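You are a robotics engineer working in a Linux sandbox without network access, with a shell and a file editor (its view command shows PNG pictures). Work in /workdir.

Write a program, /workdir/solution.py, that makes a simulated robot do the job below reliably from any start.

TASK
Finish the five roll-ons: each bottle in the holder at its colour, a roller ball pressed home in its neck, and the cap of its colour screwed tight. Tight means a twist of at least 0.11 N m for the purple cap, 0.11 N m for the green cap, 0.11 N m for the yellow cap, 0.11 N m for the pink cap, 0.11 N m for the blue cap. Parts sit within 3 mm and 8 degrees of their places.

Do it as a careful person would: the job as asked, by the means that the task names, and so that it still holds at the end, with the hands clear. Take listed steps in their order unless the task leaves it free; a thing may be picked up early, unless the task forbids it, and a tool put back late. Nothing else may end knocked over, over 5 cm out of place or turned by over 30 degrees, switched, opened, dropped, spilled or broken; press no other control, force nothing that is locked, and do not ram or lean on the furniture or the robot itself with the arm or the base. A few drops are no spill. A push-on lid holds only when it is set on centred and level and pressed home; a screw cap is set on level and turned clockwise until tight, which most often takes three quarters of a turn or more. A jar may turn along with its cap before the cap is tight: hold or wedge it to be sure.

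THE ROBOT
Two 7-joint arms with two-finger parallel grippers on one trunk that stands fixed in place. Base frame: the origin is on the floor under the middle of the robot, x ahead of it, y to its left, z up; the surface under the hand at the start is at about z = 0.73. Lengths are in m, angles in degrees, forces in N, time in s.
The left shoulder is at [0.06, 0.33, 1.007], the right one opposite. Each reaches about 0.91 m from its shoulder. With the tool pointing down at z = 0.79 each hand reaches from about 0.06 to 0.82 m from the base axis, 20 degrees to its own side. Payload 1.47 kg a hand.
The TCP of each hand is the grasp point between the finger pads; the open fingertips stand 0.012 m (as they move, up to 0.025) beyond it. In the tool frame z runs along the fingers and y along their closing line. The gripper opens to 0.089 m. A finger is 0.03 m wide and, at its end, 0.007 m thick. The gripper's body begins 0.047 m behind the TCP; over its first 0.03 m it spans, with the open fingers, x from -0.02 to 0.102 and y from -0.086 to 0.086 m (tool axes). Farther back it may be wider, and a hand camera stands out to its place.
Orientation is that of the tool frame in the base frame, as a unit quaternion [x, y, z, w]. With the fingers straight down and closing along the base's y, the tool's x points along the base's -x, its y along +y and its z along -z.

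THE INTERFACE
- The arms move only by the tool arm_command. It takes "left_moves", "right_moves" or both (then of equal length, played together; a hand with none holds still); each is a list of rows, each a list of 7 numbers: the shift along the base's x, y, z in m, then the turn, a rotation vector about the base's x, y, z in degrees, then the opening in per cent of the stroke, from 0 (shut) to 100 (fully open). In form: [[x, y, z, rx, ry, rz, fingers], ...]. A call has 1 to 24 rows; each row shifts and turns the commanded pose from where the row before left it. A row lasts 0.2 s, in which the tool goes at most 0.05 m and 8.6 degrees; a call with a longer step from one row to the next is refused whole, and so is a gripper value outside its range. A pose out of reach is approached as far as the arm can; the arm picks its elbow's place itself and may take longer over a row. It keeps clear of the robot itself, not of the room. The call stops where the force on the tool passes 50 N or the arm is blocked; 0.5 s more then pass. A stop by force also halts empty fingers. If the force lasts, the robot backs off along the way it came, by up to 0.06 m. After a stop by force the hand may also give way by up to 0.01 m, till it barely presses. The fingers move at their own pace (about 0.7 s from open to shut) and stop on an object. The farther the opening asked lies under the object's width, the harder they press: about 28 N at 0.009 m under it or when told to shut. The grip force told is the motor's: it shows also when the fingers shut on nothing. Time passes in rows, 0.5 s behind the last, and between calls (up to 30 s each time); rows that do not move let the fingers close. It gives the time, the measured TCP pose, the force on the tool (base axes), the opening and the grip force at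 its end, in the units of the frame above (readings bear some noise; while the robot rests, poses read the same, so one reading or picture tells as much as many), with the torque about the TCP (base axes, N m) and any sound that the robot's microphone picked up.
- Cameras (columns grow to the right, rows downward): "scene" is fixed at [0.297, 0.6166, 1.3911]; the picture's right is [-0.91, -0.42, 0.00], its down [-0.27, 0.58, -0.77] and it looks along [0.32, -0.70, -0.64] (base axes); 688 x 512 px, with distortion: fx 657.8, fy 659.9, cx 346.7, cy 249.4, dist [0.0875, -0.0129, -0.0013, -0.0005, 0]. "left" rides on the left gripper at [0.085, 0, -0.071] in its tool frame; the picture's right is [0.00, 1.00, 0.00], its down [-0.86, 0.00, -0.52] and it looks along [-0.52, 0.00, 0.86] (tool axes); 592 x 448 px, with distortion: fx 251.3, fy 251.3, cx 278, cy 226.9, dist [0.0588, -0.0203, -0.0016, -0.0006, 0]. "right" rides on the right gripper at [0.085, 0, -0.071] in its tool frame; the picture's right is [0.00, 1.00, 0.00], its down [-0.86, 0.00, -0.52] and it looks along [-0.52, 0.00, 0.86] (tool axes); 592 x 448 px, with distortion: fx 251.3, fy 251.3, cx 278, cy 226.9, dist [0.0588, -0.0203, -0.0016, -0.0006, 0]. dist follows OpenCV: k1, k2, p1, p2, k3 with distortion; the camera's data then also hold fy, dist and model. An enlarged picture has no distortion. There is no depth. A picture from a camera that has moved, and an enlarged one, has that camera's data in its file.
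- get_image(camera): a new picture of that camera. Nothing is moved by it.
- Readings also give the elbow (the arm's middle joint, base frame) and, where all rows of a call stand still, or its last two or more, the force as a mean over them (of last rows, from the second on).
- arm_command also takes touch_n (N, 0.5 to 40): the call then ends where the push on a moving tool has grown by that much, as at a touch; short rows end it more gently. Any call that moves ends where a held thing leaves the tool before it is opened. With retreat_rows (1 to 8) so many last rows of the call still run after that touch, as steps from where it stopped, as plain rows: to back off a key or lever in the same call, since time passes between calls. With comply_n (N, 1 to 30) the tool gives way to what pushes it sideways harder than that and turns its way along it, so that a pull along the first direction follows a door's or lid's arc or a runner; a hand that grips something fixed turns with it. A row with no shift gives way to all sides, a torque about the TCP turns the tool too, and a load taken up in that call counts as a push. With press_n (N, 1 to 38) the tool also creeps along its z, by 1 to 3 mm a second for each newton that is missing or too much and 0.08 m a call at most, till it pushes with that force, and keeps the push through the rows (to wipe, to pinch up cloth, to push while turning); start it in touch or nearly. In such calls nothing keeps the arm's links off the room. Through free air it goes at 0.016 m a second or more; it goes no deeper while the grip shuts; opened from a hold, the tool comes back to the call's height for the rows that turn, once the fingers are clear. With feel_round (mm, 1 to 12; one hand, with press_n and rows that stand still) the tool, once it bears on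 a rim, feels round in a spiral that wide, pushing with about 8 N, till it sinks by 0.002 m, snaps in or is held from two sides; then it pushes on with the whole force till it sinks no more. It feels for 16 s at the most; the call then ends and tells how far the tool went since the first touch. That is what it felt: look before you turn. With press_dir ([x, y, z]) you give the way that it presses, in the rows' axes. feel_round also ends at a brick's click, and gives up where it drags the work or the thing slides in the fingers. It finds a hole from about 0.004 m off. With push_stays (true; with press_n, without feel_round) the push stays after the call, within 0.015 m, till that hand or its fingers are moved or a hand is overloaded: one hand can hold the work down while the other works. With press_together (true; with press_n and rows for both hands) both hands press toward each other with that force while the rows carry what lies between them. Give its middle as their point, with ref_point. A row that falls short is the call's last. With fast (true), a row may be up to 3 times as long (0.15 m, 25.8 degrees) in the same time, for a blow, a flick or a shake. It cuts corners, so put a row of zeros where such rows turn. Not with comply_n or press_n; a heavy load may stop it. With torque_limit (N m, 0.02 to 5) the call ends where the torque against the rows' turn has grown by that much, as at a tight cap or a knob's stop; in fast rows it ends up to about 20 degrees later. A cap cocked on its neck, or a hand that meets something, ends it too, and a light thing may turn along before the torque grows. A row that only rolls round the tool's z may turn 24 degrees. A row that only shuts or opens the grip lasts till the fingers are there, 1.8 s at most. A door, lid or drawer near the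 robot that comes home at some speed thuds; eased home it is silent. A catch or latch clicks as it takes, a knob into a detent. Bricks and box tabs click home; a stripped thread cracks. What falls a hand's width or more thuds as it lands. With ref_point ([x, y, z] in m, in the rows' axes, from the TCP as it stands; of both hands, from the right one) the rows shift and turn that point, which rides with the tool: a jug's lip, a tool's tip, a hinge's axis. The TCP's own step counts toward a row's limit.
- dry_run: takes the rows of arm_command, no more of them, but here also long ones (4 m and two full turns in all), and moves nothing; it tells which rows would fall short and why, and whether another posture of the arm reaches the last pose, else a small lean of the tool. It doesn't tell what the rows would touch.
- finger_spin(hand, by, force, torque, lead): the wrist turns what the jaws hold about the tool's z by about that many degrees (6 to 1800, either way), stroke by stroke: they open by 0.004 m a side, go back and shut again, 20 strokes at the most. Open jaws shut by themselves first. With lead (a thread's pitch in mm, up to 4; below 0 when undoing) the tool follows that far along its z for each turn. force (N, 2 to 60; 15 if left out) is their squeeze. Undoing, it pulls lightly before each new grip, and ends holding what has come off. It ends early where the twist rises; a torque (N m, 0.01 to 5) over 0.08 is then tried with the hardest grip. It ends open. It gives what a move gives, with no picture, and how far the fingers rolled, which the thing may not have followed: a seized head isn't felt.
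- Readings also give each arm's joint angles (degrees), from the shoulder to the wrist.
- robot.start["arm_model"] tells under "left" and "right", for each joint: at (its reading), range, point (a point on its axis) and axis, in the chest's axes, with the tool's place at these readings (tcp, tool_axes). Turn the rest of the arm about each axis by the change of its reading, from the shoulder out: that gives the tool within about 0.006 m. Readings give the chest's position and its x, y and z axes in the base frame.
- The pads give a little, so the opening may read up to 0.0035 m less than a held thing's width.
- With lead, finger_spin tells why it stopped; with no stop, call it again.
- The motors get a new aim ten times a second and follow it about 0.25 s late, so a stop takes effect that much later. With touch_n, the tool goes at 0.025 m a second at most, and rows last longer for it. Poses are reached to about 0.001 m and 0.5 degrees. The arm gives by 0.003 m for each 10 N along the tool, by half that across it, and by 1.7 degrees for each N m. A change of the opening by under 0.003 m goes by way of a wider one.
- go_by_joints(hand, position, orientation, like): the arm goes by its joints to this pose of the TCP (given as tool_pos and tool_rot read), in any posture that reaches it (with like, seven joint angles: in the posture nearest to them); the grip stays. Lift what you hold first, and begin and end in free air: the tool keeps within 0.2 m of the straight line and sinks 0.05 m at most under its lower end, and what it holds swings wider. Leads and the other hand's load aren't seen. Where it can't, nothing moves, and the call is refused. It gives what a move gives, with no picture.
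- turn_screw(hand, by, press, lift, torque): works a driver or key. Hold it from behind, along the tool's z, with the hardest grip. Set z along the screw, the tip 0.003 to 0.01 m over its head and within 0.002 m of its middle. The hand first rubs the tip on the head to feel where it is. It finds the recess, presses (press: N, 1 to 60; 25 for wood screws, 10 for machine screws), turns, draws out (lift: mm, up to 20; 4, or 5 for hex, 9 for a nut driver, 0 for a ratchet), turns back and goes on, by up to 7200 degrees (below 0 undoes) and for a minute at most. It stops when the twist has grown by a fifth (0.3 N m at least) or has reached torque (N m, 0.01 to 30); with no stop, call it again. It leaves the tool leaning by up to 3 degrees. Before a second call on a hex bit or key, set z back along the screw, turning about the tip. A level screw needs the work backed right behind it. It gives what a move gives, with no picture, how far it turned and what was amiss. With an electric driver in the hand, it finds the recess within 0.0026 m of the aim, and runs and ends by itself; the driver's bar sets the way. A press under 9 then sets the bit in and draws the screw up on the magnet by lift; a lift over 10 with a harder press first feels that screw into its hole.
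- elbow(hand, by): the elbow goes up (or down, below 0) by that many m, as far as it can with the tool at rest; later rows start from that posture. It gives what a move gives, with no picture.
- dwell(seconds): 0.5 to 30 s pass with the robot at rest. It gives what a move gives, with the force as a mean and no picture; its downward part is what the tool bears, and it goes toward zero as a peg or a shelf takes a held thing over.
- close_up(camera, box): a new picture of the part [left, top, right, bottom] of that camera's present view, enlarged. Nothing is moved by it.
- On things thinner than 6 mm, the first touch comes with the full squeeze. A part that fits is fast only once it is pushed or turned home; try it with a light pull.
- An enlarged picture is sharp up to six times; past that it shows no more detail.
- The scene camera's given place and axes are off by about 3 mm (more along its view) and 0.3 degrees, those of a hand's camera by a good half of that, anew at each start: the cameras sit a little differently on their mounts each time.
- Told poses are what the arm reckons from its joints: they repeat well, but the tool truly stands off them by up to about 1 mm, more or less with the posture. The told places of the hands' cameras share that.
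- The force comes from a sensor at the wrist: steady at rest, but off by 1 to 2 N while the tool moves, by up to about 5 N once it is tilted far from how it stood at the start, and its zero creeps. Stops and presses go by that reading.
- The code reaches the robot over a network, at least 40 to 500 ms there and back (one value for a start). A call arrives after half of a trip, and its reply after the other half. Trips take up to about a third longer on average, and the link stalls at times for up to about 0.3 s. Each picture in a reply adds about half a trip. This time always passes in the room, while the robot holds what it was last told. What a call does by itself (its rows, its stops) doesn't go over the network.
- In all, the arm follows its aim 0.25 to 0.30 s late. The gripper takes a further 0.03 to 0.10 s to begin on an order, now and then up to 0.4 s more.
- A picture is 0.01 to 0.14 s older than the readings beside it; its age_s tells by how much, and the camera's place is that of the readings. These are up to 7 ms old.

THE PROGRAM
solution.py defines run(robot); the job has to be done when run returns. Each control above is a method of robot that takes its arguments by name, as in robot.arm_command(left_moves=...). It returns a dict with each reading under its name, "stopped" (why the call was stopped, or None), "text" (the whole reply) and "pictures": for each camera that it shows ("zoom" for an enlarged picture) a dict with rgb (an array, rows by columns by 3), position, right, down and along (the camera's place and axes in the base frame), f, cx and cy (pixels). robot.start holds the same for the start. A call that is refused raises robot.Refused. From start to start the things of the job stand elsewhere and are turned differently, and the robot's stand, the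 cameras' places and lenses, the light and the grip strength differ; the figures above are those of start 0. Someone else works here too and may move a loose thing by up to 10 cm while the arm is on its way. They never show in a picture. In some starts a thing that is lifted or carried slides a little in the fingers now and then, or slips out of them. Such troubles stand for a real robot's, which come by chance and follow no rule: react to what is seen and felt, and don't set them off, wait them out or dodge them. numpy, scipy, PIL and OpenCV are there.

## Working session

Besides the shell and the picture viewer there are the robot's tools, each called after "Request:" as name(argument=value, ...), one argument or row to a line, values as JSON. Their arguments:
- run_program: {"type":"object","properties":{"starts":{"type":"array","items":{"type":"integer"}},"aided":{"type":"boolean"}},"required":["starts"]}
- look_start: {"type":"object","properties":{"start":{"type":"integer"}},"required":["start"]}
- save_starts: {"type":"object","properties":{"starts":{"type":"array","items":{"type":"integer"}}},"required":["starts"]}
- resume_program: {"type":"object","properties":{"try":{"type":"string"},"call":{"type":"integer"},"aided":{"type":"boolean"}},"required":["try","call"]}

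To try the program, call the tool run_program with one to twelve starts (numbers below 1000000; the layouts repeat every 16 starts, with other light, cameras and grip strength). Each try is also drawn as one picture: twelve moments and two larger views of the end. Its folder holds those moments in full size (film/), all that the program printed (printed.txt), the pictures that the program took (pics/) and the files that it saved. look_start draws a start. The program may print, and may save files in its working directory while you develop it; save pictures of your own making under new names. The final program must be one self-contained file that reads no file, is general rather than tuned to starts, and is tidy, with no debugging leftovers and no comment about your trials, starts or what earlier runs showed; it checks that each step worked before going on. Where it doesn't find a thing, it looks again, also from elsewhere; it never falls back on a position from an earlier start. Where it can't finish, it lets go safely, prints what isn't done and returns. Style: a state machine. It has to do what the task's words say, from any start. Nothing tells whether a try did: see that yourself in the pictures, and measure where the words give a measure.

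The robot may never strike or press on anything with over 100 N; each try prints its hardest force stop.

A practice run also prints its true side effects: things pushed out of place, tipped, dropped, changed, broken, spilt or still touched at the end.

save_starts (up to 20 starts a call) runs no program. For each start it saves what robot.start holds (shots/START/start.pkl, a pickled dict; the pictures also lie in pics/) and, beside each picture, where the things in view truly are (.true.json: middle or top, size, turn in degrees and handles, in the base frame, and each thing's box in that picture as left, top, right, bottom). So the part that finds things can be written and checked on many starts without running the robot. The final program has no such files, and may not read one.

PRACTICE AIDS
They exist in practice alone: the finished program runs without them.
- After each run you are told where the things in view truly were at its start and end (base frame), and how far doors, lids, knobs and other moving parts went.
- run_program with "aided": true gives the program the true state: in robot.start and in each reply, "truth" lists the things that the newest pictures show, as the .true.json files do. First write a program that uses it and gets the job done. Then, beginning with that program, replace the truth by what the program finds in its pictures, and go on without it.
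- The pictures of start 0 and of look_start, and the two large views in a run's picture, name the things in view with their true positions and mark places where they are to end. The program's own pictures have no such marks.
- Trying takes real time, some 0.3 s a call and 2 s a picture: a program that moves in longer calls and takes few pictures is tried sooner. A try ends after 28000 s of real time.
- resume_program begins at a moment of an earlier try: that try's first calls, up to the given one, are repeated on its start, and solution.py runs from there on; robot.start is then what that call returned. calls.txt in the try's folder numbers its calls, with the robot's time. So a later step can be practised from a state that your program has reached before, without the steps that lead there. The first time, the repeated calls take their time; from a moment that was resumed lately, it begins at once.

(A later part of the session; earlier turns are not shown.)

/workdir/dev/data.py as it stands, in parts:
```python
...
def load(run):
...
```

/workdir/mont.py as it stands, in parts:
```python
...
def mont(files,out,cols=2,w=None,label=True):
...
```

View /workdir/start0/pics/000_scene.png

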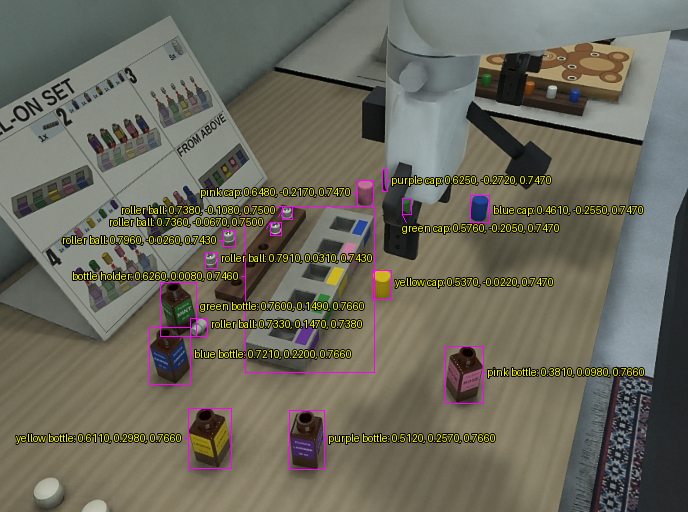

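```bash
cd /workdir; cat solution.py | head -150; cat dev/data.py; cat mont.py; cat tmp/t9.py
```

```text
import numpy as np, cv2, pickle, time
from scipy.spatial.transform import Rotation as Rot
def Rz(a): return Rot.from_euler('z',a,degrees=True).as_matrix()
def Ry(a): return Rot.from_euler('y',a,degrees=True).as_matrix()
def Rx(a): return Rot.from_euler('x',a,degrees=True).as_matrix()
DOWN=np.diag([-1.,1,-1])
OUT=np.diag([1.,-1,-1])
Z=np.array([0,0,1.])
def proj(pic,P):
    d=np.array(P)-pic['position']; z=d@pic['along']
    return pic['cx']+pic['f']*(d@pic['right'])/z, pic['cy']+pic['f']*(d@pic['down'])/z
class B:
    def __init__(s,robot):
        s.r=robot; s.last=dict(robot.start); s.g={h:100*robot.start[h+'_grip_width']/0.0888 for h in ('left','right')}
        s.cmd={h:s.pose(h) for h in ('left','right')}; s.log=[]
    def upd(s,o):
        s.last.update({k:v for k,v in o.items()}); return o
    def pose(s,h):
        return np.array(s.last[h+'_tool_pos']),Rot.from_quat(s.last[h+'_tool_rot']).as_matrix()
    def move(s,h,p=None,R=None,g=None,step=0.045,n=1,**kw):
        p0,R0=s.cmd[h]
        p=p0 if p is None else np.array(p,float); R=R0 if R is None else R
        if g is not None: s.g[h]=g
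        rv=np.degrees(Rot.from_matrix(R@R0.T).as_rotvec()); d=p-p0
        n=int(max(n,np.ceil(np.linalg.norm(d)/step),np.ceil(np.linalg.norm(rv)/8.4)))
        rows=[[*(d/n),*(rv/n),min(100,s.g[h])]]*n
        while rows:
            o=s.upd(s.r.arm_command(**{h+'_moves':[list(map(float,r)) for r in rows[:24]]},**kw)); rows=rows[24:]
            if o['stopped']: break
        q,Q=s.pose(h)
        s.cmd[h]=(q,Q) if o['stopped'] or 'press_n' in kw else (p,R)
        print('move',h,np.round(p,4),'err',np.round((q-p)*1000,1),round(np.degrees(Rot.from_matrix(Q@R.T).magnitude()),2),(o['stopped'] or '')[:60],s.last[h+'_joint angles'],'F',s.last[h+'_force'],'w',s.last[h+'_grip_width'],s.last[h+'_grip_force'],'t',o['t'],s.extra(o))
        return o
    def extra(s,o):
        return [l for l in o['text'].split('\n') if not l.startswith(('t:','left_','right_','chest','left joints','right joints','stopped'))]
    def zoom(s,cam,P,half,tag=''):
        if cam=='scene': pic=s.r.start['pictures']['scene']
        else:
            p,R=s.pose(cam); pic=dict(position=p+R@[0.085,0,-0.071],right=R[:,1],down=R@[-0.856,0,-0.517],along=R@[-0.517,0,0.856],f=251.3,cx=278,cy=227)
        u,v=proj(pic,P)
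        o=s.r.close_up(camera=cam,box=[int(max(0,u-half*1.32)),int(max(0,v-half)),int(u+half*1.32),int(v+half)])
        s.log.append((tag,cam,dict(s.last),o['pictures']['zoom'],o.get('truth')))
        if 'truth' in o: print('  truth',tag,[(t['name'],t['centre'],t['yaw'],t['tilt']) for t in o['truth'] if np.linalg.norm(np.array(t['centre'])-P)<0.05 or 'holder' in t['name']])
        return o
SH={'left':np.array([0.06,0.33]),'right':np.array([0.06,-0.33])}
def TR(y,t): return Rz(y)@Ry(-t)@OUT
def run(robot):
    b=B(robot); b.yt={'left':(-180,0),'right':(180,0)}
    try: go(b,robot)
    finally: pickle.dump(b.log,open('log.pkl','wb'))
def goto(b,h,p,yaw,tilt,g=None):
    p0,R0=b.cmd[h]; y0,t0=b.yt[h]; p=np.array(p,float)
    if g is not None: b.g[h]=g
    n=int(max(1,np.ceil(np.linalg.norm(p-p0)/0.045),np.ceil(np.hypot(yaw-y0,tilt-t0)/8.2)))
    rows=[]
    for k in range(1,n+1):
        R=TR(y0+(yaw-y0)*k/n,t0+(tilt-t0)*k/n)
        rows.append([*map(float,(p-p0)/n),*map(float,np.degrees(Rot.from_matrix(R@R0.T).as_rotvec())),float(min(100,b.g[h]))]); R0=R
    while rows:
        o=b.upd(b.r.arm_command(**{h+'_moves':rows[:24]})); rows=rows[24:]
    b.cmd[h]=(p,R0); b.yt[h]=(yaw,tilt)
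    print(h,np.round(p,3),yaw,tilt,np.round((b.pose(h)[0]-p)*1000,1),o['stopped'],o[h+'_joint angles'],o['t'])
def pic(b,h,tag,box=None):
    o=b.r.get_image(camera=h) if box is None else b.r.close_up(camera=h,box=box)
    b.log.append(dict(tag=tag,hand=h,pose=b.pose(h),w=b.last[h+'_grip_width'],pic=o['pictures'][h if box is None else 'zoom'],truth=o.get('truth'),keys=list(o)))
def look(b,h,tag,P,half):
    p,R=b.pose(h); c=dict(position=p+R@[0.085,0,-0.071],right=R[:,1],down=R@[-0.856,0,-0.517],along=R@[-0.517,0,0.856],f=251.3,cx=278,cy=227)
    u,v=proj(c,P); pic(b,h,tag,[int(max(0,u-half*1.32)),int(max(0,v-half)),int(u+half*1.32),int(v+half)])
def go(b,robot):
    T=robot.start['truth']
    H=[t for t in T if 'holder' in t['name']][0]['centre']
    goto(b,'right',[0.3,-0.45,1.0],0,0)
    for h,o,s in [('left','right',1),('right','left',-1)]:
        goto(b,h,[0.45,s*0.34,1.0],0,10)
        pic(b,h,'fingers',[140,215,440,400])
        for x,y in [(0.45,0.34),(0.68,0.34),(0.68,0.11),(0.45,0.11)]:
            goto(b,h,[x,s*y,1.0],0,10,g=0); pic(b,h,'survey')
        b.g[h]=100
        if b.r.start['t']==0 and CAL:
            for yaw in [-130,-40,50,120] if h=='left' else [130,40,-50,-120]:
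                goto(b,h,[H[0],H[1]+s*0.02,0.89],yaw-s*25,0); pic(b,h,'cal',[120,60,460,320])
            pic(b,h,'fingers',[140,215,440,400])
        mine=[t for t in T if t['centre'][1]*s>H[1]*s and any(k in t['name'] for k in ('cap','ball',' bottle'))]
        ball=[t for t in mine if 'ball' in t['name']]; oth=[t for t in mine if 'ball' not in t['name']]
        for t in sorted(ball,key=lambda t:-t['tilt'])[:2]+oth[::2]:
            c=np.array(t['centre']); d=c[:2]-SH[h]; az=np.degrees(np.arctan2(d[1],d[0])); r=np.hypot(*d)
            tilt=float(np.clip((r-0.66)*220,0,35)); R=TR(az,tilt)
            goto(b,h,np.array([c[0],c[1],0.85])-0.025*R[:,2],az,tilt,g=60)
            pic(b,h,'hover'); look(b,h,'near '+t['name'],c,40 if 'ball' in t['name'] else 65)
        goto(b,h,[0.3,s*0.45,1.0],0,0)
CAL=True
import pickle,sys,numpy as np,cv2
sys.path.insert(0,'/workdir'); sys.path.insert(0,'/workdir/dev')
from sol import *
from mont import mont
def mkview(e,ref=None,shift=0):
    p,R=e['pose']; v=View(e['pic'],p+R@CAMERA_AT,ref)
    v.hide([q@R.T+p for q in finger_pieces(e['w'])+BODY_PIECES[:1]],0.002*v.focal[0]/0.1)
    v.tag=e['tag']; v.hand=e['hand']; v.e=e
    return v
def load(run):
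    L=pickle.load(open(f'/workdir/runs/{run}/log.pkl','rb')); V=[mkview(e) for e in L]
    for h in HANDS:
        ref=table_colour([v for v in V if v.hand==h and v.tag=='survey'])
        for v in V:
            if v.hand==h: v.table_rgb=ref
        f=[v for v in V if v.hand==h and v.tag=='fingers'][0]; f.clear[:]=1; p=f.e['pose'][0]; R=f.axes.T@CAMERA_AXES; f.origin=p+R@CAMERA_AT
        c,_=camera_error(f,p,R)
        for v in V:
            if v.hand==h: v.origin=v.e['pose'][0]+v.axes.T@CAMERA_AXES@(CAMERA_AT+c)
    return V
def bgr(v): return np.clip(v.rgb[:,:,::-1]*(130/v.table_rgb.mean()),0,255).astype('u1').copy()
BG={'purple':(200,0,130),'green':(0,170,0),'yellow':(0,220,230),'pink':(200,150,255),'blue':(255,80,0),'glass':(0,0,255),'white':(255,255,255),'table':(70,70,70),'brown':(0,80,130)}
def classes(v):
    im=np.zeros(v.rgb.shape,'f4')
    for k in ('table','brown','white','glass')+COLOURS:
        m=v.map(k)[...,None]; im=im*(1-m)+m*np.array(BG[k])
    im[v.clear<.5]=im[v.clear<.5]*0.4+(60,40,0)
    return im.astype('u1')
def draw(v,things,im=None,reach=0.002,sharp=True):
    im=bgr(v) if im is None else im
    for th in things:
        for name,pts,nor,step,lines,_ in trace(th,v,reach):
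            off,sure=find_edges(v,name,lines,sharp)
            for l,n,s,o,u in zip(lines,nor,step,off,sure):
                cv2.circle(im,tuple((l[10]*8).round().astype(int)),5,(0,255,0),-1,cv2.LINE_AA,3)
                if u>.3: cv2.circle(im,tuple(((l[10]+n*s*o)*8).round().astype(int)),5,(0,0,255),-1,cv2.LINE_AA,3)
    return im
def showmap(Hh):
    im=cv2.applyColorMap((np.sqrt(np.clip((Hh-TABLE)/0.28,0,1))*255).astype('u1'),cv2.COLORMAP_TURBO)[::-1,::-1]
    return np.ascontiguousarray(im)
import sys,cv2,numpy as np
def mont(files,out,cols=2,w=None,label=True):
    ims=[]
    for f in files:
        im=cv2.imread(f) if isinstance(f,str) else f
        if w: im=cv2.resize(im,(w,int(im.shape[0]*w/im.shape[1])),interpolation=cv2.INTER_AREA)
        im=im.copy()
        if label and isinstance(f,str): cv2.putText(im,f.split('/')[-1],(3,14),0,0.5,(0,255,255),1)
        ims.append(im)
    H=max(i.shape[0] for i in ims); W=max(i.shape[1] for i in ims)
    rows=(len(ims)+cols-1)//cols
    M=np.zeros((rows*H,cols*W,3),np.uint8)
    for k,i in enumerate(ims): M[k//cols*H:k//cols*H+i.shape[0],k%cols*W:k%cols*W+i.shape[1]]=i
    cv2.imwrite(out,M)
if __name__=='__main__':
    mont(sys.argv[4:],sys.argv[1],int(sys.argv[2]),int(sys.argv[3]) or None)
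import sys,time; sys.path.insert(0,'/workdir/dev')
from data import *
ims=[]
for s in (0,1,4,6,10,11):
    V=load(f'008_start{s}'); S=[v for v in V if v.tag=='survey']; T=V[0].e['truth']
    H=find_holder(S); K=find_rack(S); floor=heights([H,K]); P=[]
    for t in T[1:]:
        n=t['name'].split(); P.append(settle(n[1],None if n[1]=='ball' else n[0],np.array(t['centre'][:2]),S,floor,K))
    t0=time.time(); F=strangers(S,P+[H,K]); print(time.time()-t0)
    ims.append(showmap(np.maximum(F,heights(P+[H,K]))))
mont(ims,'tmp/a.png',3)
```

```bash
cd /workdir; ls shots/0 shots/0/pics; python3 - <<'E'
import json,glob
d=json.load(open(glob.glob('shots/0/pics/*scene*.true.json')[0]))
print(type(d)); print(json.dumps(d)[:1500])
E
cat runs/007_start0/calls.txt | head -40; ls runs/007_start0
```

```text
shots/0:
pics
start.pkl

shots/0/pics:
000_left.json
000_left.png
000_left.true.json
000_right.json
000_right.png
000_right.true.json
000_scene.json
000_scene.png
000_scene.true.json
<class 'dict'>
{"time_s": 0.0, "things": [{"name": "bottle holder", "centre": [0.626, 0.008, 0.746], "size": [0.304, 0.08, 0.032], "yaw": -84.0, "tilt": 0, "foot_top_z": [0.73, 0.762], "box": [245, 206, 374, 372]}, {"name": "purple bottle", "centre": [0.512, 0.257, 0.766], "size": [0.03, 0.03, 0.072], "yaw": 12.0, "tilt": 0, "foot_top_z": [0.73, 0.802], "box": [289, 410, 324, 469]}, {"name": "green bottle", "centre": [0.76, 0.149, 0.766], "size": [0.03, 0.03, 0.072], "yaw": -21.0, "tilt": 0, "foot_top_z": [0.73, 0.802], "box": [160, 282, 196, 336]}, {"name": "yellow bottle", "centre": [0.611, 0.298, 0.766], "size": [0.03, 0.03, 0.072], "yaw": 4.0, "tilt": 0, "foot_top_z": [0.73, 0.802], "box": [188, 408, 231, 468]}, {"name": "pink bottle", "centre": [0.381, 0.098, 0.766], "size": [0.03, 0.03, 0.072],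 "yaw": 137.0, "tilt": 0, "foot_top_z": [0.73, 0.802], "box": [445, 346, 483, 403]}, {"name": "blue bottle", "centre": [0.721, 0.22, 0.766], "size": [0.03, 0.03, 0.072], "yaw": 87.0, "tilt": 0, "foot_top_z": [0.73, 0.802], "box": [149, 327, 190, 384]}, {"name": "roller ball", "centre": [0.733, 0.147, 0.738], "size": [0.018, 0.018, 0.026], "yaw": 152.0, "tilt": 97, "foot_top_z": [0.726, 0.75], "box": [190, 318, 207, 336]}, {"name": "purple cap", "centre": [0.625, -0.272, 0.747], "size": [0.026, 0.026, 0.035], "yaw": 103.0, "tilt": 0, "foot_top_z": [0.73, 0.765], "box": [382, 169, 387, 191]}, {"name": "roller ball", "centre": [0.791, 0.031, 0.743], "size": [0.018, 0.018, 0.026], "yaw": -69.0, "til
1 2.7 s arm_command
2 4.7 s arm_command
3 6.1 s arm_command
4 7.3 s arm_command
5 8.6 s arm_command
6 8.8 s close_up
7 13.2 s arm_command
8 13.4 s close_up
9 16.2 s arm_command
10 17.6 s arm_command
11 19.1 s arm_command
12 19.3 s close_up
13 23.7 s arm_command
14 26.7 s arm_command
15 29.3 s arm_command
16 29.6 s close_up
17 30.9 s arm_command
18 32.9 s arm_command
19 34.4 s arm_command
20 34.7 s close_up
21 36.4 s arm_command
22 36.7 s close_up
23 38.6 s arm_command
24 39.8 s dwell
25 42.2 s arm_command
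26 42.5 s close_up
27 45.1 s arm_command
28 45.3 s close_up
29 47.9 s arm_command
30 48.1 s close_up
31 50.7 s arm_command
32 51.0 s close_up
33 53.5 s arm_command
34 53.8 s close_up
35 56.3 s arm_command
36 56.6 s close_up
37 58.5 s arm_command
38 59.5 s arm_command
39 59.7 s close_up
40 60.9 s arm_command
calls.txt
film
film.png
log.pkl
pics
printed.txt
solution.py
```

```bash
cd /workdir; python3 - <<'E'
import json,glob,numpy as np,cv2
from mont import mont
ims=[]
col={'purple':(200,0,130),'green':(0,170,0),'yellow':(0,220,230),'pink':(200,150,255),'blue':(255,80,0),'roller':(255,255,255)}
for s in range(16):
    T={}
    for f in glob.glob(f'shots/{s}/pics/*.true.json'):
        for t in json.load(open(f))['things']: T[(t['name'],tuple(t['centre']))]=t
    im=np.full((300,400,3),60,'u1')
    P=lambda x,y:(int(200-y*450),int(300-(x-0.27)*450))
    for t in T.values():
        c=t['centre']; n=t['name'].split()
        if 'holder' in t['name']:
            a=np.radians(t['yaw']); u=np.array([np.cos(a),np.sin(a)]); v=np.array([-u[1],u[0]])
            pts=[P(*(np.array(c[:2])+u*i*.152+v*j*.04)) for i,j in((1,1),(1,-1),(-1,-1),(-1,1))]
            cv2.polylines(im,[np.array(pts)],True,(220,220,220),1)
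            cv2.circle(im,P(*(np.array(c[:2])-u*.116)),3,col['purple'],-1)
        elif n[1]=='bottle':
            x,y=P(*c[:2]); cv2.rectangle(im,(x-7,y-7),(x+7,y+7),col[n[0]],-1)
        else:
            cv2.circle(im,P(*c[:2]),6 if n[1]=='cap' else 4,col[n[0]],-1 if t['tilt']<20 else 1)
        if t['tilt']>20: cv2.putText(im,'L',P(*c[:2]),0,.5,(0,0,255),1)
    for x in (.4,.6,.8): cv2.line(im,P(x,.44),P(x,.42),(0,255,0),1)
    cv2.putText(im,str(s)+f' n={len(T)}',(3,14),0,.5,(0,255,255),1); cv2.rectangle(im,(0,0),(399,299),(0,0,0),1)
    ims.append(im)
mont(ims,'tmp/a.png',4)
E
```

```text
(no output)
```

View /workdir/tmp/a.png

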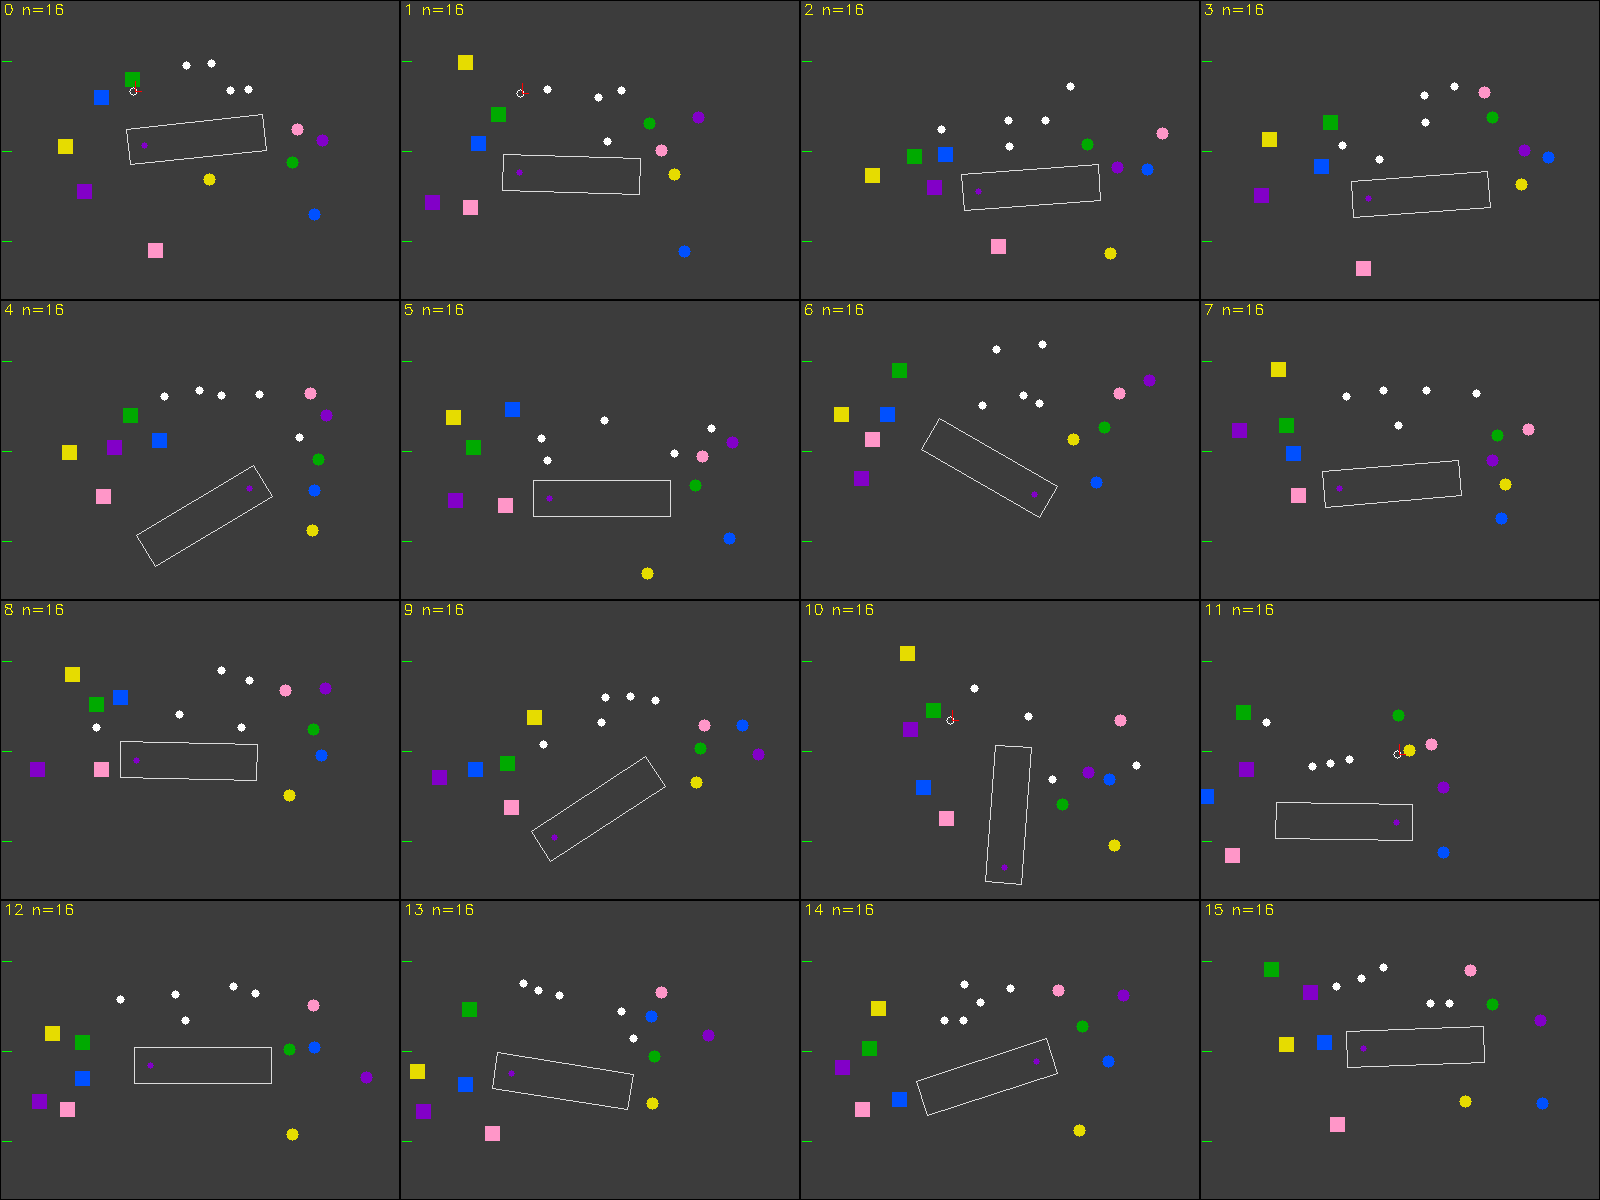

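```bash
cd /workdir; for r in 006 007; do echo == $r; cut -c1-330 runs/${r}_start0/printed.txt | tail -32; done | cut -c1-330 | head -70; sed -n '/^def go/,$p' runs/007_start0/solution.py
```

```text
== 006
move right [ 0.648 -0.217  0.9  ] err [ -5.6  -2.4 -24.6] 2.0  [32.6, 32.8, -27.6, 90.7, 16.3, 62.6, 0.6] F [0.6, 0.3, 0.1] w 0.0252 27.9 t 68.5 []
move right [ 0.6326 -0.0497  0.894 ] err [ -5.5  -2.6 -24.4] 1.89  [41.5, 40.4, -22.2, 78.1, 15.8, 66.4, 17.2] F [0.4, -0.5, 0.2] w 0.0252 27.4 t 70.2 []
move right [ 0.6326 -0.0497  0.876 ] err [ -5.4  -1.6 -24.7] 2.0  [41.3, 41.5, -21.6, 79.2, 16.2, 64.2, 16.9] F [-0.1, 0.1, 0.2] w 0.0252 27.8 t 71.2 []
  truth capover [('bottle holder', [0.626, 0.008, 0.746], -84.0, 0), ('pink cap', [0.629, -0.051, 0.843], 137.0, 1), ('roller ball', [0.632, -0.05, 0.818], 92.0, 0)]
move right [ 0.6326 -0.0497  0.834 ] err [-5.2 -2.   6.4] 1.75 stopped in row 7 (right hand): the force on the tool changed [42.5, 42.4, -23.1, 80.2, 17.8, 62.7, 15.9] F [0.7, 0.2, 0.2] w 0.0252 27.9 t 73.7 []
  truth capon [('bottle holder', [0.626, 0.008, 0.746], -84.0, 0), ('pink bottle', [0.632, -0.05, 0.778], -84.0, 0), ('pink cap', [0.63, -0.051, 0.833], 137.0, 1), ('roller ball', [0.632, -0.05, 0.818], 92.0, 0)]
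t: 123.8
left_tool_pos: [0.3512, 0.3996, 1.0007]
left_tool_rot: [0.999, 0.051, 0.0, -0.001]
left_force: [-0.1, -0.1, -0.2]
left_mean force: [0.0, -0.11, -0.12]
left_wrist_torque: [0.01, -0.02, 0.0]
left_grip_width: 0.04
left_grip_force: 0.1
left_joint angles: [27.5, -42.8, -31.7, 141.9, -21.5, 77.3, 14.0]
left_elbow: [-0.075, 0.4309, 1.252]
right_tool_pos: [0.6343, -0.0509, 0.8372]
right_tool_rot: [1.0, -0.004, -0.017, -0.003]
right_force: [0.0, -0.4, 0.0]
right_mean force: [0.04, -0.23, -0.09]
right_wrist_torque: [0.06, 0.0, -0.01]
right_grip_width: 0.038
right_grip_force: 0.0
right_joint angles: [28.0, 41.7, -3.4, 78.5, 3.8, 61.4, 23.9]
right_elbow: [0.268, -0.2229, 1.1911]
chest position: [0.0001, 0.0, 1.0069]
chest axes: [[1.0, 0.0, 0.0], [0.0, 1.0, 0.0], [0.0, 0.0, 1.0]]
fingers rolled: 720.0
strokes: 6
  truth spun [('bottle holder', [0.626, 0.008, 0.746], -84.0, 0), ('pink bottle', [0.632, -0.05, 0.778], -86.0, 0), ('pink cap', [0.632, -0.05, 0.82], 121.0, 0), ('roller ball', [0.632, -0.05, 0.818], 90.0, 0)]
move right [ 0.6343 -0.0509  0.9172] err [-0.1  0.   0.1] 0.28  [27.8, 38.0, -3.4, 71.2, 3.3, 72.7, 24.4] F [0.1, 0.4, -0.3] w 0.04 0.1 t 126.0 []
  truth end [('bottle holder', [0.626, 0.008, 0.746], -84.0, 0), ('pink bottle', [0.632, -0.05, 0.778], -86.0, 0), ('pink cap', [0.632, -0.05, 0.82], 121.0, 0), ('roller ball', [0.632, -0.05, 0.818], 90.0, 0)]
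== 007
['fingers rolled: 106.0', 'strokes: 3'] the twist at the wrist rose to the torque asked for [ 0.6353 -0.0506  0.8372] 141.2 [37.6, 43.9, -17.2, 76.6, 13.8, 63.8, 100.9]
  truth spun [('bottle holder', [0.626, 0.008, 0.746], -84.0, 0), ('pink bottle', [0.632, -0.05, 0.778], -83.0, 0), ('pink cap', [0.632, -0.05, 0.818], -34.0, 0), ('roller ball', [0.632, -0.05, 0.818], 93.0, 0)]
move right [ 0.6353 -0.0506  0.8372] err [0.  0.  0.1] 0.0  [37.6, 43.9, -17.2, 76.6, 13.8, 63.8, 100.9] F [0.3, -0.1, 0.2] w 0.0256 28.2 t 142.8 []
move right [ 0.6353 -0.0506  0.8372] err [-0.1  0.1  0.1] 0.57  [37.9, 43.8, -17.6, 76.7, 14.2, 63.8, 103.2] F [-0.1, 0.0, 0.4] w 0.0256 28.6 t 143.8 []
   tq [-0.02, -0.03, 0.16] -85.05324348410062
  truth twist [('bottle holder', [0.626, 0.008, 0.746], -84.0, 0), ('pink bottle', [0.633, -0.05, 0.778], -86.0, 2), ('pink cap', [0.634, -0.05, 0.819], -37.0, 2), ('roller ball', [0.634, -0.05, 0.819], 90.0, 2)]
move right [ 0.6353 -0.0506  0.8372] err [-0.5  0.3  0.1] 1.1  [38.3, 43.6, -18.1, 77.2, 14.6, 63.3, 105.5] F [-1.4, -0.5, 0.1] w 0.0256 27.9 t 145.2 []
   tq [0.04, -0.1, 0.36] -87.56709168704994
move right [ 0.6353 -0.0506  0.8372] err [-0.6  0.   0. ] 1.01  [38.6, 43.6, -18.6, 77.3, 15.1, 63.3, 108.2] F [-1.2, -0.5, -0.2] w 0.0256 27.9 t 146.3 []
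   tq [-0.01, -0.06, 0.32] -90.64668422900506
move right [ 0.6353 -0.0506  0.8372] err [-0.3  0.5  0.1] 0.68  [38.9, 43.9, -19.1, 77.0, 15.6, 63.6, 111.3] F [-0.7, -0.1, 0.0] w 0.026 27.7 t 147.3 []
   tq [0.11, -0.08, 0.27] -93.9679065720196
  truth twist [('bottle holder', [0.626, 0.008, 0.746], -84.0, 0), ('pink bottle', [0.633, -0.05, 0.779], -86.0, 2), ('pink cap', [0.634, -0.049, 0.819], -37.0, 2), ('roller ball', [0.634, -0.049, 0.819], 90.0, 2)]
move right [ 0.6353 -0.0506  0.8372] err [-0.3  0.5  0.1] 0.86  [39.2, 43.7, -19.5, 77.4, 16.2, 63.3, 113.8] F [-0.6, -0.5, 0.2] w 0.026 28.2 t 148.7 []
   tq [0.04, -0.03, 0.23] -96.80833996463672
move right [ 0.6353 -0.0506  0.8372] err [-0.3  1.3  0.3] 0.7  [39.6, 43.9, -20.1, 77.3, 16.6, 63.4, 116.8] F [-0.3, 0.0, 0.0] w 0.026 28.0 t 149.7 []
   tq [0.01, -0.1, 0.21] -99.97639870771673
move right [ 0.6353 -0.0506  0.8372] err [0.  0.5 0.1] 0.44  [39.8, 44.0, -20.6, 77.2, 17.1, 63.6, 119.6] F [-0.9, -0.8, 0.0] w 0.0256 27.5 t 150.7 []
   tq [0.0, -0.07, 0.14] -103.23065432415353
  truth twist [('bottle holder', [0.626, 0.008, 0.746], -84.0, 0), ('pink bottle', [0.633, -0.05, 0.779], -86.0, 2), ('pink cap', [0.635, -0.049, 0.819], -36.0, 2), ('roller ball', [0.635, -0.049, 0.819], 91.0, 2)]
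move right [ 0.6353 -0.0506  0.8372] err [0.5 0.9 0.1] 0.38  [39.9, 44.2, -21.0, 76.9, 17.8, 63.8, 122.2] F [1.2, 0.1, 0.1] w 0.0256 27.5 t 152.1 []
   tq [0.05, -0.06, 0.12] -106.25831703926302
move right [ 0.6353 -0.0506  0.8372] err [0.3 1.  0.1] 0.75  [40.3, 44.0, -21.5, 77.4, 18.2, 63.4, 124.7] F [-0.2, -0.4, 0.2] w 0.0252 28.1 t 153.1 []
   tq [0.03, -0.06, 0.22] -108.8974959597558
move right [ 0.6353 -0.0506  0.8372] err [0.3 1.  0.1] 0.67  [40.7, 44.0, -22.0, 77.6, 18.6, 63.2, 127.5] F [-0.5, -0.1, -0.4] w 0.0252 28.2 t 154.2 []
   tq [-0.04, -0.07, 0.26] -112.01611684477666
  truth twist [('bottle holder', [0.626, 0.008, 0.746], -84.0, 0), ('pink bottle', [0.633, -0.05, 0.779], -86.0, 2), ('pink cap', [0.635, -0.049, 0.819], -37.0, 2), ('roller ball', [0.635, -0.049, 0.819], 90.0, 2)]
def go(b,robot):
    H=np.array([0.6265,0.008,0.73]); pk=H+Rz(-84)@[0.058,0,0]
    h='right'; b.g[h]=43
    top=pk+0.084*Z
    for k in range(3):
        o=b.upd(robot.finger_spin(hand=h,by=360,force=15,torque=0.15,lead=2.5)); print(b.extra(o),o['stopped'],b.pose(h)[0],o['t'],o['right_joint angles'])
        b.zoom(h,top+0.0*Z,70,'spun')
        if o['stopped']: break
    b.cmd[h]=b.pose(h)
    b.move(h,g=0)
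    for k in range(10):
        b.move(h,None,Rz(-3)@b.cmd[h][1]); print('   tq',b.last['right_wrist_torque'],Rot.from_matrix(b.pose(h)[1]).as_euler('xyz',degrees=True)[2])
        if k%3==0: b.zoom(h,top+0.0*Z,70,'twist')
```

```bash
cd /workdir; ls runs/007_start0/pics/*zoom.png runs/005_start0/pics/*zoom.png | tr '\n' ' '; python3 mont.py tmp/a.png 4 400 $(ls runs/007_start0/pics/*zoom.png | head -16)
```

```text
runs/005_start0/pics/007_zoom.png runs/005_start0/pics/010_zoom.png runs/005_start0/pics/015_zoom.png runs/005_start0/pics/020_zoom.png runs/005_start0/pics/025_zoom.png runs/005_start0/pics/027_zoom.png runs/005_start0/pics/031_zoom.png runs/005_start0/pics/053_zoom.png runs/005_start0/pics/058_zoom.png runs/005_start0/pics/065_zoom.png runs/005_start0/pics/068_zoom.png runs/005_start0/pics/070_zoom.png runs/005_start0/pics/073_zoom.png runs/005_start0/pics/075_zoom.png runs/007_start0/pics/067_zoom.png runs/007_start0/pics/070_zoom.png runs/007_start0/pics/073_zoom.png runs/007_start0/pics/077_zoom.png runs/007_start0/pics/082_zoom.png runs/007_start0/pics/086_zoom.png 
```

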